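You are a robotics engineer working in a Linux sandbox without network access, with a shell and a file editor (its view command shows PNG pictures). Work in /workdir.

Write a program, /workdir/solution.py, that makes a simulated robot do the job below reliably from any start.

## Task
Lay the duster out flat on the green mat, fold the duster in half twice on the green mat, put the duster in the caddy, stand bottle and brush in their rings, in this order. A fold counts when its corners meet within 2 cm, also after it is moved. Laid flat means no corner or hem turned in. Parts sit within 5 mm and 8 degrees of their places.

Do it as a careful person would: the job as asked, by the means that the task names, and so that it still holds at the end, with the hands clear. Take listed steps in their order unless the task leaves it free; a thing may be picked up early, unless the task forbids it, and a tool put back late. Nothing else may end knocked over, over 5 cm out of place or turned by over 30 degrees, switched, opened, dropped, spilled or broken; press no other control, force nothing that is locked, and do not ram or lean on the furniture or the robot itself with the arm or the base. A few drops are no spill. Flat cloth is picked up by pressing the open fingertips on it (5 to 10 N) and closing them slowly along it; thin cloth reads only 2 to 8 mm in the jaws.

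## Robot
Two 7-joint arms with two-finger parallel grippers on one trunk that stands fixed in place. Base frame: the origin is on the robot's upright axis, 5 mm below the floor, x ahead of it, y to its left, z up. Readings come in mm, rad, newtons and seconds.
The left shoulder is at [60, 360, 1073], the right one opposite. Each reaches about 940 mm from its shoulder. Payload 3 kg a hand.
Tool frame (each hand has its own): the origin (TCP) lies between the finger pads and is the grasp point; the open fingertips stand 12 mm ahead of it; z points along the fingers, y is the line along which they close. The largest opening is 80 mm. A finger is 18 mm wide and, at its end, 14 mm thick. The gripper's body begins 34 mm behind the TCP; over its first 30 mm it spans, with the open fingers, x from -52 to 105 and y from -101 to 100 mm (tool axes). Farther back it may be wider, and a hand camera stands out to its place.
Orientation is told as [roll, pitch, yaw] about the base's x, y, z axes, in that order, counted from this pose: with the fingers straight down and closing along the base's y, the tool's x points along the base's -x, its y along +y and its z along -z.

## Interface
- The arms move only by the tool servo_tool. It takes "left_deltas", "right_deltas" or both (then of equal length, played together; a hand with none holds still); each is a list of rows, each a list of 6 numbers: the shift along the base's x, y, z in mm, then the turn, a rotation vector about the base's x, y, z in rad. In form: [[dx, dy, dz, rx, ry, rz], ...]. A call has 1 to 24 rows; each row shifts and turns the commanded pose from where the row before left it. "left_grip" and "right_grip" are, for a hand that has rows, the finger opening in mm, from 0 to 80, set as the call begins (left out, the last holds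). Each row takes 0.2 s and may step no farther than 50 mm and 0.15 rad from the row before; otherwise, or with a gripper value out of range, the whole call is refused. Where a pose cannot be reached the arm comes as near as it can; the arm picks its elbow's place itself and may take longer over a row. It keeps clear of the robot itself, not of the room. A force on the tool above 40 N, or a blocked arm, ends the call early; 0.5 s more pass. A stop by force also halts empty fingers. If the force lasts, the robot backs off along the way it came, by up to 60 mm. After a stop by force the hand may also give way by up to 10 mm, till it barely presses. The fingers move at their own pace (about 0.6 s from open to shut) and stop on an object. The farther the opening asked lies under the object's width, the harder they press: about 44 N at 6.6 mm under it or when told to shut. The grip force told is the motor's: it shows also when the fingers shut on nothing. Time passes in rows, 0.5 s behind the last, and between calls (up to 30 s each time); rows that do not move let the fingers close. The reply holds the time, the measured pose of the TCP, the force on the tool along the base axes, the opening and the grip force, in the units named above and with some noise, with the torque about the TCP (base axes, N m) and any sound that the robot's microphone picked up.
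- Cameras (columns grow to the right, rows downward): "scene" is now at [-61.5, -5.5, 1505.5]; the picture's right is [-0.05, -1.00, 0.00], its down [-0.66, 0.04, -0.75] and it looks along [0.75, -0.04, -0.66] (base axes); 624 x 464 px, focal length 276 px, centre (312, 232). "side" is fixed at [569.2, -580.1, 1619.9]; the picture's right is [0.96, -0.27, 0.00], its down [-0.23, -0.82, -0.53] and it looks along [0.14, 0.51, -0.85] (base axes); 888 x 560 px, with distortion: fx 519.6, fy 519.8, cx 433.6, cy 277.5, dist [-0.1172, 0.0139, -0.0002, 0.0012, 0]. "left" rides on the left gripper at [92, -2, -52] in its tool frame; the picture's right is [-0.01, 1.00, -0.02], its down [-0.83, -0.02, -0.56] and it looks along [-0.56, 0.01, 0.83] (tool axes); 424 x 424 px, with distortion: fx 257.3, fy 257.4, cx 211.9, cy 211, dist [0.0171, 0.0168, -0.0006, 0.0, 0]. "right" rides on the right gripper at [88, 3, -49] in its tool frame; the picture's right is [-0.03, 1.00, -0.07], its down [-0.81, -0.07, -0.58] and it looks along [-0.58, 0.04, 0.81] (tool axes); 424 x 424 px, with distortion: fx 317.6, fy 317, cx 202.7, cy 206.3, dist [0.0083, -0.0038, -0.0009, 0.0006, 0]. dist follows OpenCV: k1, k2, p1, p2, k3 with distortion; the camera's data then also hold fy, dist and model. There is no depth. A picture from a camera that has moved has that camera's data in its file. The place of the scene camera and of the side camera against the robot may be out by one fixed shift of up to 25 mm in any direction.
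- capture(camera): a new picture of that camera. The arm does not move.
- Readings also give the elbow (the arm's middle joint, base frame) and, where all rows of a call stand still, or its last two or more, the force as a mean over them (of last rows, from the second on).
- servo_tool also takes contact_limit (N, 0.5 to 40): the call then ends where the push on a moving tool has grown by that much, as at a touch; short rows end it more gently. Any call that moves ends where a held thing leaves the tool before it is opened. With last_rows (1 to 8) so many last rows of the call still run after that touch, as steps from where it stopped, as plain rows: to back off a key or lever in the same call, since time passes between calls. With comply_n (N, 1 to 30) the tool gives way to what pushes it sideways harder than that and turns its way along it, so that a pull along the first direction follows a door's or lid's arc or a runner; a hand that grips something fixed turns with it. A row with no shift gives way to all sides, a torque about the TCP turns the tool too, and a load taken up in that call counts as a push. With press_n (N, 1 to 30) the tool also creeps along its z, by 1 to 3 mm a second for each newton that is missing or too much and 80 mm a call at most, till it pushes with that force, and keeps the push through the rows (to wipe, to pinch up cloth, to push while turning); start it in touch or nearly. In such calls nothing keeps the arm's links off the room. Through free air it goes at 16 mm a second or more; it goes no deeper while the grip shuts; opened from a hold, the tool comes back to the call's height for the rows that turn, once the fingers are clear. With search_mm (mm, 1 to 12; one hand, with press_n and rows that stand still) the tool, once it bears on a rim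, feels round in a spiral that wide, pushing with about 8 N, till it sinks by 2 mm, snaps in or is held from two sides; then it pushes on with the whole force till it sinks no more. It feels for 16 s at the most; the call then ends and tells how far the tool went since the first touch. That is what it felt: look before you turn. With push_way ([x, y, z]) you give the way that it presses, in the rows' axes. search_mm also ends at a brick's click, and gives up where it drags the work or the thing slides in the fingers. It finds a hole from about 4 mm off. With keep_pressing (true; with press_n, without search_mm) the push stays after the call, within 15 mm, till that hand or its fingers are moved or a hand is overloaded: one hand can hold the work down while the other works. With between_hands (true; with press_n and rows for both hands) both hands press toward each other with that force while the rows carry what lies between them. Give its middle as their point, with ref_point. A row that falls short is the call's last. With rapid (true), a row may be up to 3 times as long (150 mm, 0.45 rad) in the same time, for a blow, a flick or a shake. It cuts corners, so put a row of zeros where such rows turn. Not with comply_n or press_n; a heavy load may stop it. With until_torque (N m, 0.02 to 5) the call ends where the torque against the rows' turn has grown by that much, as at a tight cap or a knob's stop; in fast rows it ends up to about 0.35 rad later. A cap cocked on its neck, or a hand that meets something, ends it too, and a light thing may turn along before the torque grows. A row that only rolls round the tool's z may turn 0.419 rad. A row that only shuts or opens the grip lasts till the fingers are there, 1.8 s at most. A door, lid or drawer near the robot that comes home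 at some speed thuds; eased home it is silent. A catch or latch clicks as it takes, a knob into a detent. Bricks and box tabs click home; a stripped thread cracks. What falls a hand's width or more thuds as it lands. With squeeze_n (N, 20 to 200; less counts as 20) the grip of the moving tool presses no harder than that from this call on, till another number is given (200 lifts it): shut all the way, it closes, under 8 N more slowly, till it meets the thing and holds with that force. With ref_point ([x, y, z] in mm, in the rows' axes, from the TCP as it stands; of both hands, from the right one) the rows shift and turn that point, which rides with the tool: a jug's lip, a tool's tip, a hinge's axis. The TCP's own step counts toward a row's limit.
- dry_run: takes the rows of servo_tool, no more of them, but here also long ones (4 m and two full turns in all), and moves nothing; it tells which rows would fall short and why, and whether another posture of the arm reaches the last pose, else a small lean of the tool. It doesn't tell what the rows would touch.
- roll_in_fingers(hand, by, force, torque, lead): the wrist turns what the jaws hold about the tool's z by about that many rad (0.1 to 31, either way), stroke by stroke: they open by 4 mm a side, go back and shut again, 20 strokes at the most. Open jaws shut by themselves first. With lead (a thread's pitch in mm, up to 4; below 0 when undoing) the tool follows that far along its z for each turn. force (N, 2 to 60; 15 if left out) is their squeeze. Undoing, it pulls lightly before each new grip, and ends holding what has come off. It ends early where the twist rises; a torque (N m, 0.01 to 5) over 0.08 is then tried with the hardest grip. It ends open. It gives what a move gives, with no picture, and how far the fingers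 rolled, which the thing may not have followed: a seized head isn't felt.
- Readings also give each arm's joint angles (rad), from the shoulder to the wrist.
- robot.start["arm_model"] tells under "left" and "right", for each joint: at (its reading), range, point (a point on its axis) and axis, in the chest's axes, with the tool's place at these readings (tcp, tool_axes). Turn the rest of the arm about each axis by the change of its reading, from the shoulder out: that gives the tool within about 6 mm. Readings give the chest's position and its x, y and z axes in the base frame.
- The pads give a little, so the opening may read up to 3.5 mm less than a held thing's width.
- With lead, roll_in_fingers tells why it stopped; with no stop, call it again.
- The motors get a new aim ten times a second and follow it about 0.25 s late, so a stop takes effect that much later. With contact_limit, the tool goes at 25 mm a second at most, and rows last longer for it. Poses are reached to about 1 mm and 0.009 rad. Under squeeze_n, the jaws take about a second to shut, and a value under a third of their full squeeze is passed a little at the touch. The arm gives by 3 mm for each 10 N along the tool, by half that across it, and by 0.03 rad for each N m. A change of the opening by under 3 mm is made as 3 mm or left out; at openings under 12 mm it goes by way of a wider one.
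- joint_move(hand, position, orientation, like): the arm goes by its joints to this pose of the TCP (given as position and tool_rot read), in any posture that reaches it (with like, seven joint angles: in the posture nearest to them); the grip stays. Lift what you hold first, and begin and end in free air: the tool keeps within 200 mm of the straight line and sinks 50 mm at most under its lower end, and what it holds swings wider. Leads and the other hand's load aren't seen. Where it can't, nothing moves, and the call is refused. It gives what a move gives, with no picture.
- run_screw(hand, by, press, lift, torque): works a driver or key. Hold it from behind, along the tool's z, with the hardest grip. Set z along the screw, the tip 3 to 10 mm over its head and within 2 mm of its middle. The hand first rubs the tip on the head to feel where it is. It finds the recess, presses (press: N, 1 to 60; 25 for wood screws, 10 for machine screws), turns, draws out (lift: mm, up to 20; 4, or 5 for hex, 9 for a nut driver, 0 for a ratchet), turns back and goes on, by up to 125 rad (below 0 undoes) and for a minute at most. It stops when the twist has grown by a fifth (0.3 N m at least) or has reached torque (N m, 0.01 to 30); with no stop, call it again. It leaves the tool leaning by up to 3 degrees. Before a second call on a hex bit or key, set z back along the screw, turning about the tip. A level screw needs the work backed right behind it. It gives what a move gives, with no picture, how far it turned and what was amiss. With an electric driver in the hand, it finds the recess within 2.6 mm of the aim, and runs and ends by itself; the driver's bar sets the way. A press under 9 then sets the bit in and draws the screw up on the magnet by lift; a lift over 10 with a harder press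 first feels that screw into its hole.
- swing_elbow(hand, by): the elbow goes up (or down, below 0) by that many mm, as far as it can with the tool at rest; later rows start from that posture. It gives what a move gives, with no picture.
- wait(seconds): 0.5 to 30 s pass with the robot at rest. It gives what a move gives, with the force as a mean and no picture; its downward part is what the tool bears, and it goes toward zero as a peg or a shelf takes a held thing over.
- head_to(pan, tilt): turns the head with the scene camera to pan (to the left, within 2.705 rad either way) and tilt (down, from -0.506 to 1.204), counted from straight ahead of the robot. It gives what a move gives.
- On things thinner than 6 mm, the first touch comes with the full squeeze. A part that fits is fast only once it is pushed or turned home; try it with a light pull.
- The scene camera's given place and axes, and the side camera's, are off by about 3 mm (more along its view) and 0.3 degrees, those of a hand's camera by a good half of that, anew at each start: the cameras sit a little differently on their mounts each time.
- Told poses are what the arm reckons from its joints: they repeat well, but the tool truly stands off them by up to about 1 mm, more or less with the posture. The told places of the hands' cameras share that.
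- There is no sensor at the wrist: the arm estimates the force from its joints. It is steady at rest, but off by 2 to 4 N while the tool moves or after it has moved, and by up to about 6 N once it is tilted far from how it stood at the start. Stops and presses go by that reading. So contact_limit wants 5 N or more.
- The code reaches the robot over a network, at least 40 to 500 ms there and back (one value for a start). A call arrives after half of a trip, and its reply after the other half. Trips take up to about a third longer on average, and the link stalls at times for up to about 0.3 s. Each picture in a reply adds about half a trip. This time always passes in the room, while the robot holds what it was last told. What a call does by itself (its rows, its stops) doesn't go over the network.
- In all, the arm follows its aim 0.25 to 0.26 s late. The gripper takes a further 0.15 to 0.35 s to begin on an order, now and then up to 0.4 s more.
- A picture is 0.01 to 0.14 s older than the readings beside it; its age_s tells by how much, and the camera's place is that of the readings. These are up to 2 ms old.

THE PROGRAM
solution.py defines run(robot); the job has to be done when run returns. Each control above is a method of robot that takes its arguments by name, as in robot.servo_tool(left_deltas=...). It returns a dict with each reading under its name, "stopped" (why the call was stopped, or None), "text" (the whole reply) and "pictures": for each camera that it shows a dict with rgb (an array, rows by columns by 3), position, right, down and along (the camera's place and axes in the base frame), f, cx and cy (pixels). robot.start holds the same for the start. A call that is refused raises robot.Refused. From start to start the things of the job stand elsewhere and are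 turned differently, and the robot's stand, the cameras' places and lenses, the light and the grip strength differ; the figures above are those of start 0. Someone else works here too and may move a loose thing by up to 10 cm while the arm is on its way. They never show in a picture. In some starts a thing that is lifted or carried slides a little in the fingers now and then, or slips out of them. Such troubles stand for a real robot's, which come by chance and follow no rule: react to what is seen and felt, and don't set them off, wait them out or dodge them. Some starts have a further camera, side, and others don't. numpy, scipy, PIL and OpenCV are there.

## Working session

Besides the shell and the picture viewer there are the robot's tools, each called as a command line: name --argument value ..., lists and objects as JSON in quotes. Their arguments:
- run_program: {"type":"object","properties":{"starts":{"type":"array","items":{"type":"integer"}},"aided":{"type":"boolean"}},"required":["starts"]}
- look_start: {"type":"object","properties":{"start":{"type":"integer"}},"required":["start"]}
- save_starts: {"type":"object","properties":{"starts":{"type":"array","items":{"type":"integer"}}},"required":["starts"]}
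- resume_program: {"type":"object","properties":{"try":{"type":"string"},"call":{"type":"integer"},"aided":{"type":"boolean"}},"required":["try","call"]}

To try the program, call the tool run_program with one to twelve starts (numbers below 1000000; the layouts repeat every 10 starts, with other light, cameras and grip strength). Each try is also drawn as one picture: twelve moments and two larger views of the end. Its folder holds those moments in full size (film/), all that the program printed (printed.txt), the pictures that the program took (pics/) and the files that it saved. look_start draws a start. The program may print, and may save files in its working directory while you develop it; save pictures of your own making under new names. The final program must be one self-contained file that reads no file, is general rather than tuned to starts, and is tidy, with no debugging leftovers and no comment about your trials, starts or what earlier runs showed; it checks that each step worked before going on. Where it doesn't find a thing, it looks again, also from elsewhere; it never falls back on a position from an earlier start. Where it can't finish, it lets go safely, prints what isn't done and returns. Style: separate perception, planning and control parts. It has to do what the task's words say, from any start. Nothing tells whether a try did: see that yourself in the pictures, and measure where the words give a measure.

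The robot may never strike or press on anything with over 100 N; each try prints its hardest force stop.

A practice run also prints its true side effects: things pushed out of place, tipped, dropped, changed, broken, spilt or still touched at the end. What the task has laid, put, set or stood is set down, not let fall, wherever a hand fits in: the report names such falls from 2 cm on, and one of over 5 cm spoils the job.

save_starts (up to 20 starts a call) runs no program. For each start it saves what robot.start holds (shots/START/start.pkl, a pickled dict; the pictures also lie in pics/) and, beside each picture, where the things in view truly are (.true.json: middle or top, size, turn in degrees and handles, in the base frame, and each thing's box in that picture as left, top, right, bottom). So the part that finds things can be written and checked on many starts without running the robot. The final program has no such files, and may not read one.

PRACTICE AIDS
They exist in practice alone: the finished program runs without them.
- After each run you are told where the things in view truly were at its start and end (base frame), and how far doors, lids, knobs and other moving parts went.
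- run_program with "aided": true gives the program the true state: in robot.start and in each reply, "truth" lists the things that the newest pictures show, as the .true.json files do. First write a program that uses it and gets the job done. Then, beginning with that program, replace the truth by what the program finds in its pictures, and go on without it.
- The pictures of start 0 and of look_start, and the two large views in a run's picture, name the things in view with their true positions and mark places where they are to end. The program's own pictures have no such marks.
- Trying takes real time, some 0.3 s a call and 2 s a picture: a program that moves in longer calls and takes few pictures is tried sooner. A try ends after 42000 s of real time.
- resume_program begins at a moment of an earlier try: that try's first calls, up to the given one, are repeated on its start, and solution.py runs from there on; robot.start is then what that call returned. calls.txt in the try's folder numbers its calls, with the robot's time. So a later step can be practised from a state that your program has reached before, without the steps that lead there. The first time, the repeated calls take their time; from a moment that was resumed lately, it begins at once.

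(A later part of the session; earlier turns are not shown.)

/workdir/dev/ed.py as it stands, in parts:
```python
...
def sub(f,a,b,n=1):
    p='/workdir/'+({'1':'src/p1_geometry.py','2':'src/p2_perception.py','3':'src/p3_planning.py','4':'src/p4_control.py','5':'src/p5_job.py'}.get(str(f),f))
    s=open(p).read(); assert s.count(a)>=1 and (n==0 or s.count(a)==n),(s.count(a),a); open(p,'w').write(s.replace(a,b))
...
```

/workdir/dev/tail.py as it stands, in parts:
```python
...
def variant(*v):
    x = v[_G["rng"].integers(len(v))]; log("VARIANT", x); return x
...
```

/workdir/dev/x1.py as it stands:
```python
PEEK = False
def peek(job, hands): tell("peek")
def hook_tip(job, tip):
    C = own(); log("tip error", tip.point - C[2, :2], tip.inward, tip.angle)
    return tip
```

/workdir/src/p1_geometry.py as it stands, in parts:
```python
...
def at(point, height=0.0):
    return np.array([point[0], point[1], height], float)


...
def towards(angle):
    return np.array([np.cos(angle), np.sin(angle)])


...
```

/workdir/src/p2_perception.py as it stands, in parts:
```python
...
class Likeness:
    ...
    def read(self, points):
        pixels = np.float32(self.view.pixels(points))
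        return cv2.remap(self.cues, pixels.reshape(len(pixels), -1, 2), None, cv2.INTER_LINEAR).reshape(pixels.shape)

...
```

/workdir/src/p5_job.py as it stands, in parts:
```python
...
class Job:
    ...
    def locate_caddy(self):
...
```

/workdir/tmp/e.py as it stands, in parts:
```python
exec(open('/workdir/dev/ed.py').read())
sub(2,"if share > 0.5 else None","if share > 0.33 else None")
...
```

```bash
cd /workdir && tail -c +19001 src/p5_job.py; cat dev/x4.py; cat dev/x6.py
```

```text
        break
        rec(f"edge{ply.height / LAYER:.0f}", err=centre - goal, yaw=quad.yaw - angle, corners=quad.corners)  #D
        if abs(centre[0] - goal[0]) > 14:
            raise Setback("the folded duster does not slide to the table's edge")
        return quad

    def fold_twice(self):
        """The right hand takes the near end of the strip over to the far one, which the left hand watches."""
        quad = self.bring_to_edge(np.pi / 2, STRIP)
        y = quad.corners[1, 1] - STRIP_INSET
        drift = 0.5 * (y - quad.centre[1])
        far = np.array([DUSTER_SIDE / 2 + 7 - self.table.mat_half[0], y + drift])
        plan = self.planner.choose("right", self.planner.folds(y, far, STRIP), STRIP.release)
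        expected = far + (0, STRIP_INSET)
        watch = self.planner.watch("left", self.rig.camera("left"), expected, plan)
        self.scoop([plan], STRIP)
        self.rig.move({plan.hand: plan.poses[SCOOP_POSES:-3]}, step=18)
        self.approach(watch, alone=False)
        miss = self.corner_miss("left", expected, STRIP)
        rec("miss2", misses=[miss])  #D
        self.lay_hem([plan], [miss * (1.15, 1.0) + (0, 3)], STRIP, -3)
        self.check_fold(130, STACK, DUSTER_SIDE / 2)
        rec("fold2", corners=self.quad.corners)  #D

    def stow(self):
        """Carries the stack by its loose corners and lays it in the caddy's bay."""
        rig = self.rig
        y = self.bring_to_edge(0.75 * np.pi, STACK).corners[1, 1]
        self.locate_caddy()
        self.park("left")
        sighted = fit_caddy(rig.look("scene"), self.caddy.centre)
        self.locate_parts()
        bay = Place(self.caddy.bay, wrap(self.caddy.yaw, np.pi / 2))
        plan = best_plan(lambda hand: self.planner.stow(hand, y, bay), HANDS)
        hand, over = plan.hand, SCOOP_POSES + len(HOIST)
        log("stow", hand, plan.score, y, bay)  #D
        self.scoop([plan], STACK)
        rig.move({hand: plan.poses[SCOOP_POSES:over + 1]}, step=20, swing=0.1)
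        rig.move({hand: self.follow_caddy(hand, plan.poses[over:], sighted)}, step=11)
        peek(self, [hand]); rec("release4", hands=[hand])  #D
        rig.pause([hand], 3, grip=STACK.release)
        rig.rise([hand], 80, step=12)
        self.check_bay()

    def follow_caddy(self, hand, poses, sighted):
        """The poses, moved along with the caddy if the head camera no longer sees it where it was sighted."""
        known = self.caddy
        now = fit_caddy(self.rig.look("scene"), known.centre)
        log("head sees", sighted and now and (now.centre - sighted.centre, round(now.yaw - sighted.yaw, 2)))  #D
        if not (sighted and now) or length(now.centre - sighted.centre) < 12:
            return poses
        self.caddy = moved_caddy(known, now.centre - sighted.centre, wrap(now.yaw - sighted.yaw, np.pi))
        self.planner.note_caddy(self.caddy)
        poses = [carried_over(pose, known, self.caddy) for pose in poses]
        return self.planner.choose(hand, [(0, poses)], STACK.release).poses

    def check_bay(self):
        bay, yaw = self.caddy.bay, self.caddy.yaw
        for slant in SLANTS:
            view = self.view("left", bay, 170, slant)
            outline = find_duster([view], self.table, bay, 170.0, STACK.height + CADDY_FLOOR)
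            if outline is not None: quad = Quad(outline, wrap(yaw, np.pi / 2)); log("in bay", spin(quad.centre - bay, -yaw), np.abs(spin(outline - bay, -yaw)).max(), quad.sides.round(), true_bay()); rec("bay", off=true_bay(), yaw=wrap(quad.yaw - yaw, np.pi / 2))  #D
            if outline is not None and np.abs(spin(middle(outline) - bay, -yaw)).max() < 32:
                return
        raise Failure("the duster does not lie in the bay")

    # Bottle and brush

    def grip_part(self, hand, part, width):
        self.rig.pause([hand], 2, grip=0)
        log("gripped", self.rig.opening(hand))  #D
        if abs(self.rig.opening(hand) - width) > 8:
            raise Setback(f"the fingers missed the {part.name}")

    def carry_part(self, hand, part, poses):
        """Takes the part along the poses, and keeps in mind where it was last held."""
        try:
            self.rig.move({hand: poses}, step=20, swing=0.1)
        finally:
            self.note_part(part, self.rig.pose(hand).point[:2])
        if self.rig.opening(hand) < 15:
            raise Setback(f"the {part.name} slipped out of the fingers")

    def leave_part(self, hand, clear):
        self.rig.pause([hand], 2, grip=min(WIDE_OPEN, self.rig.opening(hand) + 32))
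        self.rig.move({hand: [clear]}, step=15)

    def set_aside(self, part, stance, tried):
        """Picks the part up from where it has fallen and sets it down on a free spot."""
        plan, height, _ = self.planner.with_things(**{part.name: []}).rescue(part, stance, tried)
        rig, hand, width = self.rig, plan.hand, girth(part, height)
        log("aside", hand, height, plan.score, plan.poses[1].axes[:, 2], plan.poses[-2].axes[2], plan.poses[-2].point)  #D
        tried.append(height)
        self.approach(plan, grip=width + FALLEN_PLAY)
        rig.glide({hand: [plan.poses[1]]}, step=4, contact_limit=9)
        log("short by", rig.pose(hand).point - plan.poses[1].point)  #D
        self.grip_part(hand, part, width)
        self.carry_part(hand, part, plan.poses[2:-2])
        rig.look(hand); log("held", true_part(part) - plan.poses[-3].point, true_tilt(part))  #D
        rig.lower(hand, raised(plan.poses[-2], -8))
        self.leave_part(hand, plan.poses[-1])
        tried.clear()

    def sight_ring(self, plan, ring):
        """How far from its known place the hand sees the ring, from where the plan ends."""
        self.approach(plan, stage=-1)
        seen, clarity = find_ring(Chart(self.rig.look(plan.hand), ring, 60.0, RING_HEIGHT, cell=0.5), ring)
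        log("ring", ring - true_ring(ring), seen.centre - true_ring(ring), seen.radius, round(clarity, 2))  #D
        if clarity < 0.18:
            raise Setback("the ring is not where it was seen")
        return at(seen.centre - ring)

    def sight_part(self, plan, part):
        """How far from its known place the hand sees the standing part, from where the plan begins."""
        self.approach(plan)
        spot = find_part(self.rig.look(plan.hand), part, self.spots[part], 14.0)
        log("sighted", self.spots[part] - true_part(part)[:2], spot is not None and spot - true_part(part)[:2])  #D
        if spot is None or length(spot - self.spots[part]) > 14:
            raise Setback(f"the {part.name} is not where it was seen")
        return at(spot - self.spots[part])

    def put_in_ring(self, part, ring):
        """Carries the standing part to its ring and stands it there, or else puts it back."""
        rig, planner = self.rig, self.planner.with_things(**{part.name: []})
        plan = best_plan(lambda hand: planner.stand(hand, part, self.spots[part], ring), HANDS, 2.2)
        log("stand", part.name, plan.hand, round(plan.score, 2), plan.poses[-1].axes[:, 2], plan.poses[4].point - at(ring, part.head))  #D
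        hand, ring_miss, part_miss = plan.hand, self.sight_ring(plan, ring), self.sight_part(plan, part)
        ring_miss = ring_miss + hook_offset()  #D
        before, grip, *way = (shifted(pose, part_miss) for pose in plan.poses[:3])
        *onward, seat, clear = (shifted(pose, ring_miss) for pose in plan.poses[3:])
        rig.move({hand: [before, grip]}, step=15, grip=PART_OPENING)
        self.grip_part(hand, part, girth(part, part.head))
        self.carry_part(hand, part, way + onward)
        if rig.insert(hand, seat) or not rig.holds(hand):
            log("seated", rig.pose(hand).point - seat.point, rig.opening(hand))  #D
            return self.leave_part(hand, clear)
        self.carry_part(hand, part, (way + onward)[::-1])
        rig.lower(hand, grip)
        self.leave_part(hand, before)
        raise Setback(f"the {part.name} did not go into its ring")

    def stand_part(self, part):
        """Looks at the part and does what is needed next, until it is seen standing in its ring."""
        tried = []
        for count in range(12):
            self.locate_caddy()
            ring = self.caddy.rings[PARTS.index(part)].centre
            stance = self.see_part(part, ring)
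            if length(stance.head - at(ring, CADDY_FLOOR + part.head)) < 15:
                return self.note_part(part, ring)
            try:
                if stands_free(stance, self.caddy) and count % 4 < 3:
                    self.put_in_ring(part, ring)
                else:
                    self.set_aside(part, stance, tried)
            except Setback:
                log("SETBACK", traceback.format_exc().splitlines()[-1][20:90])  #D
                self.let_go()
        raise Failure(f"the {part.name} could not be got into its ring")


def run(robot):
    job = Job(robot)
    tasks = [
        ("lay the duster out flat", [job.survey, job.locate_caddy, job.draw_out, job.spread], 3),
        ("fold it twice", [job.fold_once, job.fold_twice], 3),
        ("put it in the caddy", [job.stow], 3),
    ] + [(f"stand the {part.name} in its ring", [partial(job.stand_part, part)], 3) for part in PARTS]
    try:
        while tasks:
            _, steps, tries = tasks[0]
            for step in steps:
                job.persist(step, tries)
            tasks.pop(0)
            if hook_task(job, len(tasks)): return  #D
    except Failure as failure:
        print(f"Not done, as {failure}: {', '.join(name for name, _, _ in tasks)}.")
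        log("FAILURE", failure)  #D
    finally:
        job.let_go()
        for hand in HANDS:
            with suppress(Setback):
                job.park(hand)
def _run(robot):
    job = Job(robot); job.persist(job.survey, 3); job.locate_caddy()
    for part in PARTS:
        try: job.persist(partial(job.stand_part, part), 3)
        except Failure as e: log("FAILURE", e)
    job.let_go()
    for h in HANDS: job.park(h)
# after the whole job: take each part out again, let it fall on its way to the ring, and recover
DROPS = 2
def hook_task(job, left):
    if left == 2: save_state(job, "stowed"); _G["homes"] = dict(job.spots)
    if left: return False
    rig = job.rig; tell("JOB DONE"); rec("done")
    for k in range(DROPS):
      for part in PARTS:
        ring = job.caddy.rings[PARTS.index(part)].centre; h = "left"
        try:
            plan = job.planner.with_things(**{part.name: []}).stand(h, part, _G["homes"][part], ring)
            job.approach(plan, stage=-1); rig.move({h: [plan.poses[-2]]}, step=15, grip=PART_OPENING); job.grip_part(h, part, girth(part, part.head))
            way = plan.poses[-3:1:-1]; run = np.r_[0, np.cumsum(length(np.diff([p.point for p in way], axis=0)))]
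            s = _G["rng"].uniform(0.1, 0.95) * run[-1]; n = np.searchsorted(run, s)
            goal = Pose(np.array([np.interp(s, run, c) for c in np.transpose([p.point for p in way])]), way[n].axes)
            rig.move({h: way[:n] + [goal]}, step=22, swing=0.1)
            rig.glide({h: [shifted(goal, 45 * unit(way[n - 1].point - way[n].point))]}, step=16, grip=80)
        except Setback as e: log("DROP SETBACK", str(e)[:80])
        job.note_part(part, rig.pose(h).point[:2]); job.let_go(); log("DROPPED", part.name, job.spots[part])
        try: job.persist(partial(job.stand_part, part), 3); log("RECOVERED", part.name, true_part(part)[:2] - true_ring(ring), true_tilt(part)); tell("duster")
        except Failure as e: log("FAILURE", e); return True
    return False
```

```bash
cd /workdir && cat > dev/x8.py <<'EOF'
def hook_offset():
    r = variant(0, 4, 6, 8); a = _G["rng"].uniform(0, 6.28)
    return at(r * towards(a))
EOF
python dev/build.py dev/x1.py dev/x4.py dev/x8.py
```

```text
1912 lines
```

run_program --starts '[100,101,102,103,104,105]' --aided true

```text
start 100: the program ran to its end; ended at 682 s after 279 calls; force stops 0; side effects: none; picture: runs/046_start100/film.png
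truly, at the start (base frame, mm): duster middle [757.0, -393.0, 763.0], its own corners [[747.0, -414.0, 747.0], [868.0, -434.0, 748.0], [732.0, -291.0, 749.0], [609.0, -460.0, 749.0]], 36% lying open; green mat top [772.0, -140.0, 745.0], turned -85.0 degrees; caddy top [666.0, 158.0, 749.0], turned -84.0 degrees; caddy middle [706.0, 162.0, 765.0], turned -84.0 degrees; shelf cleaner bottle middle [794.0, 369.0, 816.0], turned -98.0 degrees; round shelf brush middle [667.0, 312.0, 793.0], turned -75.0 degrees
truly, at the end (base frame, mm): duster middle [757.0, -393.0, 763.0], its own corners [[747.0, -414.0, 747.0], [868.0, -434.0, 748.0], [732.0, -291.0, 749.0], [609.0, -460.0, 749.0]], 36% lying open; green mat top [772.0, -140.0, 745.0], turned -85.0 degrees; caddy top [666.0, 158.0, 749.0], turned -84.0 degrees; caddy middle [706.0, 162.0, 765.0], turned -84.0 degrees; shelf cleaner bottle middle [803.0, 222.0, 820.0], turned -110.0 degrees; round shelf brush middle [774.0, -37.0, 766.0], turned 114.0 degrees

start 101: the program ran to its end; ended at 172 s after 90 calls; force stops 0; side effects: none; picture: runs/046_start101/film.png
truly, at the start (base frame, mm): duster middle [824.0, -272.0, 763.0], its own corners [[815.0, -294.0, 745.0], [937.0, -311.0, 745.0], [765.0, -173.0, 747.0], [689.0, -323.0, 748.0]], 32% lying open; green mat top [754.0, 8.0, 742.0], turned -80.0 degrees; caddy top [721.0, 304.0, 746.0], turned -60.0 degrees; caddy middle [756.0, 324.0, 762.0], turned -60.0 degrees; shelf cleaner bottle middle [732.0, 487.0, 813.0], turned -61.0 degrees; round shelf brush middle [619.0, 444.0, 790.0], turned -88.0 degrees
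truly, at the end (base frame, mm): duster middle [824.0, -272.0, 763.0], its own corners [[815.0, -294.0, 745.0], [937.0, -311.0, 745.0], [765.0, -173.0, 747.0], [689.0, -323.0, 748.0]], 32% lying open; green mat top [754.0, 8.0, 742.0], turned -80.0 degrees; caddy top [721.0, 303.0, 746.0], turned -60.0 degrees; caddy middle [756.0, 322.0, 762.0], turned -60.0 degrees; shelf cleaner bottle middle [821.0, 416.0, 817.0], turned -91.0 degrees; round shelf brush middle [871.0, 329.0, 794.0], turned -84.0 degrees; shelf light switch middle [741.0, -610.0, 1145.0], turned to 7.0 degrees (shut -7.0, open 7.0); ceiling light switch middle [768.0, -605.0, 1145.0], turned to 7.0 degrees (shut -7.0, open 7.0)
truly, parts that move: shelf light switch turns from -7 (shut) to 7 (open) degrees: 7 at the start, 7 to 7 on the way, 7 at the end; ceiling light switch turns from -7 (shut) to 7 (open) degrees: 7 at the start, 7 to 7 on the way, 7 at the end

start 102: the program ran to its end; ended at 200 s after 94 calls; force stops 0; side effects: none; picture: runs/046_start102/film.png
truly, at the start (base frame, mm): duster middle [795.0, -375.0, 764.0], its own corners [[777.0, -391.0, 747.0], [872.0, -480.0, 748.0], [825.0, -267.0, 749.0], [646.0, -338.0, 750.0]], 34% lying open; green mat top [766.0, -156.0, 745.0], turned -94.0 degrees; caddy top [714.0, 167.0, 749.0], turned -95.0 degrees; caddy middle [754.0, 163.0, 765.0], turned -95.0 degrees; shelf cleaner bottle middle [860.0, 314.0, 816.0], turned -81.0 degrees; round shelf brush middle [728.0, 339.0, 793.0], turned -88.0 degrees
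truly, at the end (base frame, mm): duster middle [795.0, -375.0, 764.0], its own corners [[777.0, -391.0, 747.0], [872.0, -480.0, 748.0], [825.0, -267.0, 749.0], [646.0, -338.0, 750.0]], 34% lying open; green mat top [766.0, -156.0, 745.0], turned -94.0 degrees; caddy top [713.0, 166.0, 749.0], turned -95.0 degrees; caddy middle [753.0, 162.0, 765.0], turned -95.0 degrees; shelf cleaner bottle middle [860.0, 201.0, 820.0], turned -89.0 degrees; round shelf brush middle [851.0, 103.0, 797.0], turned -108.0 degrees; shelf light switch middle [598.0, -751.0, 1148.0], turned to 7.0 degrees (shut -7.0, open 7.0); ceiling light switch middle [625.0, -753.0, 1148.0], turned to 7.0 degrees (shut -7.0, open 7.0)
truly, parts that move: shelf light switch turns from -7 (shut) to 7 (open) degrees: 7 at the start, 7 to 7 on the way, 7 at the end; ceiling light switch turns from -7 (shut) to 7 (open) degrees: 7 at the start, 7 to 7 on the way, 7 at the end

start 103: the program ran to its end; ended at 244 s after 97 calls; force stops 0; side effects: none; picture: runs/046_start103/film.png
truly, at the start (base frame, mm): duster middle [597.0, -685.0, 766.0], its own corners [[579.0, -695.0, 751.0], [664.0, -781.0, 749.0], [639.0, -544.0, 752.0], [443.0, -654.0, 751.0]], 34% lying open; green mat top [666.0, -400.0, 747.0], turned -98.0 degrees; caddy top [678.0, -126.0, 751.0], turned -76.0 degrees; caddy middle [716.0, -116.0, 767.0], turned -76.0 degrees; shelf cleaner bottle middle [786.0, 93.0, 818.0], turned -71.0 degrees; round shelf brush middle [681.0, 102.0, 795.0], turned -79.0 degrees
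truly, at the end (base frame, mm): duster middle [597.0, -685.0, 766.0], its own corners [[579.0, -695.0, 751.0], [664.0, -781.0, 749.0], [639.0, -544.0, 752.0], [443.0, -654.0, 751.0]], 34% lying open; green mat top [666.0, -400.0, 747.0], turned -98.0 degrees; caddy top [678.0, -126.0, 751.0], turned -76.0 degrees; caddy middle [716.0, -116.0, 767.0], turned -76.0 degrees; shelf cleaner bottle middle [804.0, -44.0, 822.0], turned -79.0 degrees; round shelf brush middle [828.0, -139.0, 799.0], turned -96.0 degrees

start 104: the program ran to its end; ended at 765 s after 284 calls; force stops 0; side effects: none; picture: runs/046_start104/film.png
truly, at the start (base frame, mm): duster middle [688.0, -403.0, 756.0], its own corners [[671.0, -418.0, 742.0], [751.0, -511.0, 742.0], [724.0, -239.0, 744.0], [542.0, -360.0, 743.0]], 42% lying open; green mat top [748.0, -194.0, 739.0], turned -96.0 degrees; caddy top [718.0, 87.0, 743.0], turned -72.0 degrees; caddy middle [756.0, 99.0, 759.0], turned -72.0 degrees; shelf cleaner bottle middle [853.0, 301.0, 810.0], turned -112.0 degrees; round shelf brush middle [746.0, 310.0, 787.0], turned -135.0 degrees
truly, at the end (base frame, mm): duster middle [688.0, -403.0, 756.0], its own corners [[671.0, -418.0, 742.0], [751.0, -511.0, 742.0], [724.0, -239.0, 744.0], [542.0, -360.0, 743.0]], 42% lying open; green mat top [748.0, -194.0, 739.0], turned -96.0 degrees; caddy top [718.0, 87.0, 743.0], turned -72.0 degrees; caddy middle [756.0, 99.0, 759.0], turned -72.0 degrees; shelf cleaner bottle middle [838.0, 178.0, 814.0], turned -131.0 degrees; round shelf brush middle [868.0, 84.0, 791.0], turned 63.0 degrees; shelf light switch middle [558.0, -782.0, 1142.0], turned to 7.0 degrees (shut -7.0, open 7.0); ceiling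 light switch middle [585.0, -785.0, 1142.0], turned to 7.0 degrees (shut -7.0, open 7.0)
truly, parts that move: shelf light switch turns from -7 (shut) to 7 (open) degrees: 7 at the start, 7 to 7 on the way, 7 at the end; ceiling light switch turns from -7 (shut) to 7 (open) degrees: 7 at the start, 7 to 7 on the way, 7 at the end

start 105: the program ran to its end; ended at 299 s after 121 calls; force stops 0; side effects: none; picture: runs/046_start105/film.png
truly, at the start (base frame, mm): duster middle [831.0, -393.0, 756.0], its own corners [[811.0, -406.0, 739.0], [896.0, -488.0, 739.0], [844.0, -273.0, 741.0], [685.0, -360.0, 741.0]], 33% lying open; green mat top [770.0, -208.0, 736.0], turned -89.0 degrees; caddy top [757.0, 81.0, 740.0], turned -79.0 degrees; caddy middle [796.0, 88.0, 756.0], turned -79.0 degrees; shelf cleaner bottle middle [813.0, 277.0, 807.0], turned -110.0 degrees; round shelf brush middle [689.0, 265.0, 784.0], turned -75.0 degrees
truly, at the end (base frame, mm): duster middle [831.0, -393.0, 756.0], its own corners [[811.0, -406.0, 739.0], [896.0, -488.0, 739.0], [844.0, -273.0, 741.0], [685.0, -360.0, 741.0]], 33% lying open; green mat top [770.0, -208.0, 736.0], turned -89.0 degrees; caddy top [757.0, 81.0, 740.0], turned -79.0 degrees; caddy middle [796.0, 88.0, 756.0], turned -79.0 degrees; shelf cleaner bottle middle [886.0, 157.0, 811.0], turned -114.0 degrees; round shelf brush middle [905.0, 60.0, 788.0], turned -75.0 degrees
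```

```bash
cd /workdir && cat dev/lg.sh; cut -c1-190 runs/046_start100/log.txt | grep -v "^\[.*\] part \|stance" | head -90
```

```text
for d in /workdir/runs/$1_*; do echo "== ${d##*_}"; grep -v -E '^\s+(~|\^|try: _run|File .* in run$)|^$|Traceback|no plan' $d/log.txt | grep -E "${2:-.}" | sed -E 's/^\[ *[0-9]+\/ *([0-9]+)\.[0-9]\]/\1/; s/array//g; s/np.float64//g; s/ +/ /g; s/\[ /[/g; s/, /,/g' | cut -c1-${3:-220}; done
[  18/ 22.8] touch 4.6
[  19/ 24.1] table [-210.74733314764157, -209.78272969918913] [180. 211.]
[  27/ 33.4] caddy [-45.1 303.5] 0.02
[  34/ 43.3] caddy [-44.9 303.4] 0.02
[  50/ 59.1]   TRUE part [ 59.5 503.6] [ 60.8 503.5  71.4] 0 [ 1.   0.3 -1.8]
[  52/ 59.1] stand bottle left 2.82 [ 0.3 -0.1 -0.9] [ 0.9 44.6 59.9]
[  62/ 73.8] ring [-1.2 -0.9] [ 0.6 -0.4] 29.5 0.4
[  63/ 75.5] sighted [1.  0.3] [0.8 1.6]
[  63/ 75.5] VARIANT 8
[  66/ 79.8] gripped 28.3
[  78/ 88.2] seated [ 0.  -0.1  0.9] 28.3
[  90/104.4] caddy [-44.6 303.2] 0.02
[ 101/112.6]   TRUE part [ 66.1 357. ] [ 57.7 356.3  75.4] 0 [-1.7  0.8  0.7]
[ 111/126.7] caddy [-45.1 303.3] 0.01
[ 120/136.6]   TRUE part [-72.4 455.6] [-70.5 457.1  48.4] 0 [ 0.  -2.3 -0.5]
[ 122/136.6] stand brush left 2.38 [ 0.4  0.2 -0.9] [-78.8  37.5  59.8]
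[ 129/147.0] ring [-1.5 -1.6] [-0.3 -0.4] 26.5 0.4
[ 131/149.4] sighted [ 0.  -2.2] [-0.4  0.4]
[ 131/149.4] VARIANT 0
[ 134/154.0] gripped 32.2
[ 138/157.5]   STOP servo_tool stopped in row 15 (left hand): the held thing left the tool; the commanded pose is now the measured one
[ 138/157.5] SETBACK a move was cut short (stopped in row 15 (left hand): the held thing le
[ 148/171.7] caddy [-44.7 303.3] 0.01
[ 156/180.0]   TRUE part [ -4.3 288.2] [-70.4 263.4  25.4] 91 [-17.1   5.4  19. ]
[ 167/191.2]   TRUE part [-82.2 270.4] [-70.4 263.4  25.4] 91 [44.5 55.1 14.7]
[ 168/191.2] aside left 82.0 2.07 [ 0.4  0.2 -0.9] [ 0.9  0.  -0.3] [-21.9 119.8  82.6]
[ 177/206.2] short by [-0.8 -1.1  1.3]
[ 178/207.9] gripped 0.0
[ 178/207.9] SETBACK the fingers missed the brush
[ 189/221.8] caddy [-44.8 303.4] 0.01
[ 197/229.8]   TRUE part [-27.9 313.4] [-70.4 263.4  25.4] 91 [-14.1   2.   15.8]
[ 198/229.8] aside left 82.0 2.07 [ 0.2 -0.2 -1. ] [ 0.8  0.  -0.5] [-19.9 121.7  83.1]
[ 207/243.5] short by [ 0.1  0.5 -0.3]
[ 208/245.3] gripped 0.0
[ 208/245.3] SETBACK the fingers missed the brush
[ 217/258.2] caddy [-45.1 303.6] 0.01
[ 226/267.4]   TRUE part [-79.  268.2] [-70.4 263.4  25.4] 91 [45.  56.8 11.3]
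[ 235/267.4] aside left 82.0 1.83 [ 0.3  0.  -0.9] [ 0.9 -0.  -0.3] [-21.9 119.8  82.6]
[ 247/289.3] short by [-0.1 -1.   1.6]
[ 249/291.2] gripped 0.0
[ 249/291.2] SETBACK the fingers missed the brush
[ 259/305.1] caddy [-44.9 303.5] 0.01
[ 268/313.2]   TRUE part [-27.8 314.6] [-70.4 263.4  25.4] 91 [-15.3   8.2  29.2]
[ 280/313.2] aside left 38.0 2.11 [-0.3 -0.1 -0.9] [-0.3 -0.  -0.9] [-81.   82.5  22.9]
[ 295/338.0] short by [-0.2 -0.5 -1.5]
[ 297/340.5] gripped 0.0
[ 297/340.5] SETBACK the fingers missed the brush
[ 309/355.1] caddy [-44.7 303.3] 0.02
[ 318/364.4]   TRUE part [-80.5 273.1] [-48.2 252.6  25.4] 91 [34.1 63.2 14.7]
[ 329/375.1]   TRUE part [-13.7 310.2] [-48.2 252.6  25.4] 91 [43.6 60.7  9.3]
[ 336/375.1] aside left 38.0 -0.49 [ 0.2 -0.2 -1. ] [ 0.8 -0.  -0.5] [-33.3 117.9  46.6]
[ 345/392.1] short by [-0.3 -1.  -0.9]
[ 346/393.8] gripped 0.0
[ 346/393.8] SETBACK the fingers missed the brush
[ 356/407.7] caddy [-44.9 303.3] 0.01
[ 363/415.3]   TRUE part [ -6.8 307.3] [-48.2 252.6  25.4] 91 [43.9 60.1  9.6]
[ 370/415.3] aside left 82.0 0.4 [ 0.7  0.  -0.8] [ 1.   0.  -0.1] [-26.  116.4  82.5]
[ 378/431.6] short by [ 0.2 -0.5 -1.4]
[ 379/433.5] gripped 0.0
[ 379/433.5] SETBACK the fingers missed the brush
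[ 388/448.8] caddy [-45.  303.4] 0.02
[ 395/455.8]   TRUE part [ -6.8 306.9] [-48.2 252.6  25.4] 91 [42.6 59.6 12.2]
[ 402/455.8] aside left 82.0 1.41 [ 0.3  0.1 -0.9] [ 0.9  0.  -0.3] [-21.9 119.8  82.6]
[ 411/473.1] short by [-0.8  0.5 -2.4]
[ 412/474.5] gripped 0.0
[ 412/474.5] SETBACK the fingers missed the brush
[ 420/488.0] caddy [-44.9 303.4] 0.02
[ 428/497.2]   TRUE part [ -8.  306.7] [-48.2 252.6  25.4] 91 [42.5 58.2 11.6]
[ 436/497.2] aside left 82.0 1.56 [ 0.3  0.  -0.9] [ 0.9 -0.  -0.3] [-21.9 119.8  82.6]
[ 444/513.6] short by [ 0.9  1.  -0.6]
[ 445/515.1] gripped 0.0
[ 445/515.1] SETBACK the fingers missed the brush
[ 453/528.5] caddy [-44.7 303.7] 0.01
[ 460/535.3]   TRUE part [ -8.2 305.2] [-48.2 252.6  25.4] 91 [43.3 61.  10.8]
[ 467/535.3] aside left 38.0 -0.46 [ 0.3  0.  -0.9] [ 0.9  0.  -0.3] [-35.1 118.2  43. ]
[ 474/551.0] short by [ 0.4  1.7 -0.5]
[ 475/552.9] gripped 0.0
[ 475/552.9] SETBACK the fingers missed the brush
[ 484/566.3] caddy [-45.  303.3] 0.02
[ 491/573.6]   TRUE part [ -7.2 307.8] [-48.2 252.6  25.4] 91 [-17.5  11.3  20.7]
[ 503/573.6] aside left 14.0 0.58 [-0.3 -0.  -1. ] [-0.3  0.  -0.9] [-59.9  82.1  32.4]
[ 515/596.3] short by [-0.3  0.3  1. ]
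[ 517/598.1] gripped 41.6
[ 523/603.2] held [  3.6  -0.4 -13. ] 124
[ 539/624.5] caddy [-44.8 303.3] 0.01
[ 550/638.8]   TRUE part [-59.2  83.2] [-57.1  82.8  21.4] 91 [-1.3  1.  -2.1]
[ 562/638.8] aside right 38.0 2.25 [-0.1 -0.  -1. ] [ 0.2 -0.  -1. ] [-80.2  83.2  23. ]
[ 576/665.9] short by [ 0.7 -1.6  0.2]
[ 578/668.6] gripped 40.7
[ 580/670.5]   STOP servo_tool stopped in row 7 (right hand): the held thing left the tool; the commanded pose is now the measured one
```

```bash
cd /workdir && tail -4 runs/046_start100/log.txt | cut -c1-200; for s in 101 102 103 104 105; do echo == $s; grep -E "VARIANT|searched|seated|STOP|SETBACK|FAIL|stand |aside|gripped" runs/046_start$s/log.txt | cut -c1-330 | head -40; done
```

```text
[ 580/670.5]   STOP servo_tool stopped in row 7 (right hand): the held thing left the tool; the commanded pose is now the measured one
[ 580/670.5] SETBACK a move was cut short (stopped in row 7 (right hand): the held thing le
[ 582/674.8] FAILURE the brush could not be got into its ring
[ 586/681.8] END calls 279
== 101
[  49/ 51.6] stand bottle left 2.74 [ 0.3 -0.  -0.9] [-23.1  25.9  59.9]
[  57/ 63.5] VARIANT 6
[  61/ 67.5] gripped 28.2
[  71/ 75.4] seated [ 0.5  0.6 -0.7] 28.2
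[ 111/118.1] stand brush left 2.35 [ 0.3  0.4 -0.9] [-99.8  12.7  59.8]
[ 120/129.5] VARIANT 0
[ 122/133.6] gripped 32.5
[ 133/143.5] seated [ 1.6 -0.3 -0.7] 32.5
== 102
[  55/ 60.5] stand bottle left 2.88 [ 0.5 -0.1 -0.9] [-3.1 33.7 59.8]
[  62/ 70.6] VARIANT 6
[  66/ 75.3] gripped 28.3
[  77/ 83.7] seated [0.1 0.9 1.1] 28.1
[ 122/132.6] stand brush left 2.41 [ 0.4  0.2 -0.9] [-81.5  45.2  59.8]
[ 132/146.7] VARIANT 8
[ 135/151.2] gripped 32.5
[ 154/166.5]   STOP servo_tool stopped in row 2 (left hand): it sank and bears again, or is held from two sides; the commanded pose is now the measured one
[ 154/166.5] searched [ 3.4 -4.7 -0.4] went since the first touch: [2.1, -4.9, -35.6]
[ 155/167.7] seated [ 3.5 -4.8 -0.4] 32.5
== 103
[  58/ 65.2] stand bottle left 2.82 [ 0.3 -0.1 -0.9] [-12.4  39.7  59.9]
[  65/ 76.3] VARIANT 6
[  69/ 80.9] gripped 28.5
[  86/ 94.5]   STOP servo_tool stopped in row 2 (left hand): it sank and bears again, or is held from two sides; the commanded pose is now the measured one
[  86/ 94.5] searched [ 2.7  2.9 -0.2] ce the first touch: [2.4, 2.8, -35.5]
[  87/ 95.7] seated [ 2.9  3.  -0.3] 28.5
[ 139/154.6] stand brush right 2.34 [ 0.5  0.6 -0.7] [-84.7  28.9  59.4]
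[ 150/170.7] VARIANT 8
[ 153/175.7] gripped 32.4
[ 184/201.3]   STOP servo_tool stopped in row 2 (right hand): it sank and bears again, or is held from two sides; the commanded pose is now the measured one
[ 184/201.3] searched [7.8 1.2 0. ]  the first touch: [7.1, -0.5, -36.2]
[ 186/202.6] seated [8.1 1.2 0. ] 32.4
== 104
[  61/ 70.8] stand bottle left 2.82 [ 0.3 -0.  -0.9] [-0.1 37.7 59.9]
[  69/ 82.5] VARIANT 4
[  72/ 87.9] gripped 28.3
[  74/ 89.6]   STOP servo_tool stopped in row 4 (left hand): the held thing left the tool; the commanded pose is now the measured one
[  74/ 89.6] SETBACK a move was cut short (stopped in row 4 (left hand): the held thing lef
[ 100/117.6] stand bottle left 2.82 [ 0.3 -0.  -0.9] [ 0.2 37.8 59.9]
[ 108/128.8] VARIANT 0
[ 111/134.3] gripped 28.3
[ 113/136.0]   STOP servo_tool stopped in row 4 (left hand): the held thing left the tool; the commanded pose is now the measured one
[ 113/136.0] SETBACK a move was cut short (stopped in row 4 (left hand): the held thing lef
[ 138/163.8] stand bottle left 2.82 [ 0.3 -0.  -0.9] [-0.2 38.2 59.9]
[ 145/174.6] VARIANT 4
[ 148/180.0] gripped 28.3
[ 150/181.8]   STOP servo_tool stopped in row 5 (left hand): the held thing left the tool; the commanded pose is now the measured one
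[ 150/181.8] SETBACK a move was cut short (stopped in row 5 (left hand): the held thing lef
[ 176/211.2] aside left 132.0 2.24 [ 0.3  0.3 -0.9] [ 0.5  0.  -0.9] [-20.7 599.4 133.8]
[ 185/225.5] gripped 28.9
[ 225/268.2] stand bottle left 2.82 [ 0.3 -0.  -0.9] [-21.1  66.2  59.9]
[ 238/287.2] VARIANT 4
[ 241/292.4] gripped 28.1
[ 248/298.8] seated [-1.2  0.5 40.9] 0.0
[ 295/352.6] stand brush left 2.05 [ 0.6  0.5 -0.6] [-115.5    6.    59.2]
[ 302/364.0] VARIANT 8
[ 306/369.2] gripped 32.5
[ 308/370.9]   STOP servo_tool stopped in row 5 (left hand): the held thing left the tool; the commanded pose is now the measured one
[ 308/370.9] SETBACK a move was cut short (stopped in row 5 (left hand): the held thing lef
[ 344/420.1] aside left 82.0 1.23 [ 0.  -0.2 -1. ] [ 1.   0.  -0.1] [-93.2 533.8  82.5]
[ 352/434.2] gripped 32.7
[ 357/439.4]   STOP servo_tool stopped in row 22 (left hand): the held thing left the tool; the commanded pose is now the measured one
[ 357/439.4] SETBACK a move was cut short (stopped in row 22 (left hand): the held thing le
[ 389/469.7] aside left 38.0 1.86 [ 0.1  0.  -1. ] [ 0.2 -0.  -1. ] [-79.7 540.8  23. ]
[ 403/498.2] gripped 41.6
[ 450/544.7] aside left 38.0 2.21 [-0.1 -0.  -1. ] [ 0.2 -0.  -1. ] [-79.7 520.9  23. ]
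[ 462/568.3] gripped 41.2
[ 502/605.8] aside left 82.0 0.89 [ 0.2  0.  -1. ] [ 1.  -0.  -0.1] [-24.9 525.   82.5]
[ 514/628.9] gripped 32.7
[ 555/676.9] stand brush left 1.98 [ 0.6  0.5 -0.6] [-104.7   13.3   59.2]
[ 565/693.1] VARIANT 6
[ 568/698.8] gripped 32.7
[ 595/724.9]   STOP servo_tool stopped in row 2 (left hand): it sank and bears again, or is held from two sides; the commanded pose is now the measured one
== 105
[  56/ 63.0] stand bottle left 2.82 [ 0.3 -0.1 -0.9] [-22.6  37.2  59.9]
[  63/ 73.2] VARIANT 6
[  67/ 78.1] gripped 28.3
[  99/102.1] searched [ 3.6  2.2 35.8] elbow: [-75.0, -366.9, 1370.0]
[ 115/116.2] SETBACK the bottle did not go into its ring
[ 139/143.8] stand bottle left 2.82 [ 0.3 -0.1 -0.9] [-24.6  37.3  59.9]
[ 147/154.6] VARIANT 0
[ 150/160.2] gripped 28.1
[ 161/168.7] seated [0.2 0.1 0.4] 28.1
[ 210/228.7] stand brush left 1.19 [ 0.9  0.2 -0.5] [-109.7   51.9   58.9]
[ 220/243.2] VARIANT 4
[ 223/248.0] gripped 33.0
[ 233/257.7] seated [ 0.8 -0.7 -0.1] 33.0
```

```bash
cd /workdir && ls runs/046_start104 | head -20; sed -n 28,50p runs/046_start104/calls.txt | cut -c1-260; grep -c "left the tool" runs/04[0-6]*/log.txt | grep -v ":0"
```

```text
calls.txt
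film
film.png
log.txt
pics
printed.txt
rec.pkl
solution.py
views.pkl
28 65.3 s servo_tool
29 65.7 s capture
30 67.8 s servo_tool
31 68.4 s capture
32 70.8 s servo_tool
33 71.2 s capture
34 79.9 s servo_tool
35 80.4 s capture
36 82.5 s servo_tool
37 83.0 s capture
38 85.9 s servo_tool
39 87.9 s servo_tool
40 89.6 s servo_tool
41 91.6 s servo_tool
42 93.2 s servo_tool
43 99.0 s servo_tool
44 100.6 s servo_tool
45 102.1 s head_to
46 102.7 s capture
47 108.3 s servo_tool
48 108.8 s capture
49 111.8 s servo_tool
50 112.3 s capture
runs/042_start80/log.txt:2
runs/043_start45/log.txt:2
runs/043_start47/log.txt:2
runs/043_start48/log.txt:2
runs/043_start52/log.txt:2
runs/044_start92/log.txt:1
runs/044_start94/log.txt:3
runs/046_start100/log.txt:2
runs/046_start104/log.txt:5
```

```bash
cd /workdir && cat dev/ed.py && python - <<'EOF'
exec(open('dev/ed.py').read())
sub(5,"for count in range(12):\n            self.locate_caddy()","for count in range(20):\n            self.locate_caddy()")
EOF
python dev/build.py dev/x1.py; cat dev/rs.py
```

```text
import re
def sub(f,a,b,n=1):
    p='/workdir/'+({'1':'src/p1_geometry.py','2':'src/p2_perception.py','3':'src/p3_planning.py','4':'src/p4_control.py','5':'src/p5_job.py'}.get(str(f),f))
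    s=open(p).read(); assert s.count(a)>=1 and (n==0 or s.count(a)==n),(s.count(a),a); open(p,'w').write(s.replace(a,b))
def put(f,name,text,after=None):
    """replace def `name` (or insert after def `after`)"""
    p='/workdir/'+{'1':'src/p1_geometry.py','2':'src/p2_perception.py','3':'src/p3_planning.py','4':'src/p4_control.py','5':'src/p5_job.py'}[str(f)]
    L=open(p).read().rstrip().split('\n'); key=after or name
    hits=[i for i,l in enumerate(L) if re.match(rf'\s{{0,4}}(def|class) {key}\b',l)]; assert len(hits)==1,(key,hits)
    i=hits[0]; ind=len(L[i])-len(L[i].lstrip()); j=i+1
    while j<len(L) and (not L[j].strip() or len(L[j])-len(L[j].lstrip())>ind): j+=1
    k=j
    while not L[k-1].strip(): k-=1
    new=text.strip('\n').split('\n')
    if after: L[k:k]=['']*(1 if ind else 2)+new
    elif text.strip(): L[i:k]=new
    else: L[i:j]=[] if j==len(L) or len(L[j])-len(L[j].lstrip())==ind else ['']
    open(p,'w').write('\n'.join(L).rstrip()+'\n')
1902 lines
import sys,glob,pickle,numpy as np
from scipy.spatial.distance import cdist
np.set_printoptions(precision=1,suppress=True,linewidth=200,legacy='1.25')
def I(v): return ','.join(f'{x:+.0f}' for x in np.ravel(v))
def stk(r):
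    C=r['C']; d=C.mean(0)-r['centre']; a=np.arctan2(d[1],d[0])-np.pi/4; c,s=np.cos(a),np.sin(a)
    return (C-C[1])@np.array([[c,-s,0],[s,c,0],[0,0,1]])
def S(r):
    D=stk(r); return ' '.join(I(D[i,:2]) for i in (0,3,2))+f" ={cdist(D[:,:2],D[:,:2]).max():.0f}/{cdist(D,D).max():.0f}"
def J(r,h):
    p,A=r['pose'][h]; n=A[:,1]*np.sign(A[0,1]); return f"{h[0]} z{p[2]:.0f} d{np.arctan2(np.hypot(*n[:2]),n[2]):.1f} s{np.arcsin(np.cross([0,0,1],n)@A[:,2]/np.hypot(*n[:2])):+.1f}"
def recs(names):
    for n in names:
        for d in sorted(glob.glob(f'/workdir/runs/{n}_*')):
            try: yield d.split('start')[-1],pickle.load(open(d+'/rec.pkl','rb'))
            except FileNotFoundError: print(d,'no rec')
if __name__=='__main__':
    R=list(recs([a for a in sys.argv[1:] if a[0]!='-'])); Q='-q' in sys.argv; P=(lambda *a:None) if Q else print
    print('fold1'); T=[]
    for s,r in R:
        if 'fold1' not in r: print(s,'-'); continue
        o=[]; row=[]
        for k,(h,n,f) in enumerate((('right',0,1),('left',3,2))):
            p=r['release1']['pose'][h][0]; C=r['fold1']['C']; row+=[*(C[n]-C[f])]
            o.append(f"{J(r['release1'],h)} hem{r['miss1']['hems'][k]:.0f} miss {I(r['miss1']['misses'][k])} l{r['release1']['C'][n,2]-p[2]:.0f} t-x {C[n,0]-p[0]:.0f} gap {I(C[n]-C[f])}")
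        P(s,' | '.join(o)); T.append(row)
    print('mean',np.mean(T,0),'sd',np.std(T,0)); print('fold2'); T=[]
    for s,r in R:
        if 'fold2' not in r: print(s,'-'); continue
        h=r['release2']['hands'][0]; p=r['release2']['pose'][h][0]; C=r['fold2']['C']; T.append(stk(r['fold2'])[[0,3,2],:2].ravel())
        P(s,J(r['release2'],h),f"w{r['scoop2']['w'][h]} err{I(r['edge2']['err'][0])} yaw{r['edge2']['yaw']:+.2f} miss",I(r['miss2']['misses'][0]),'held',I(r['release2']['C'][3]-p),I(r['release2']['C'][2]-p),'t-x',I((C[3]-p)[:2]),'|',S(r['fold2']))
    print('mean',np.mean(T,0),'sd',np.std(T,0)); print('stow'); T=[]; U=[]
    for s,r in R:
        if 'bay' not in r: print(s,'-'); continue
        h=r['release4']['hands'][0]; T.append(stk(r['bay'])[[0,3,2],:2].ravel()); U.append(T[-1]-stk(r['fold2'])[[0,3,2],:2].ravel())
        P(s,J(r['release4'],h),f"w{r['scoop4']['w'][h]} edge",S(r['edge4']),'| bay',S(r['bay']),'off',I(r['bay']['off']),f"{r['bay']['yaw']:+.2f}")
    print('mean',np.mean(T,0),'sd',np.std(T,0)); print('change',np.mean(U,0),'sd',np.std(U,0))
```

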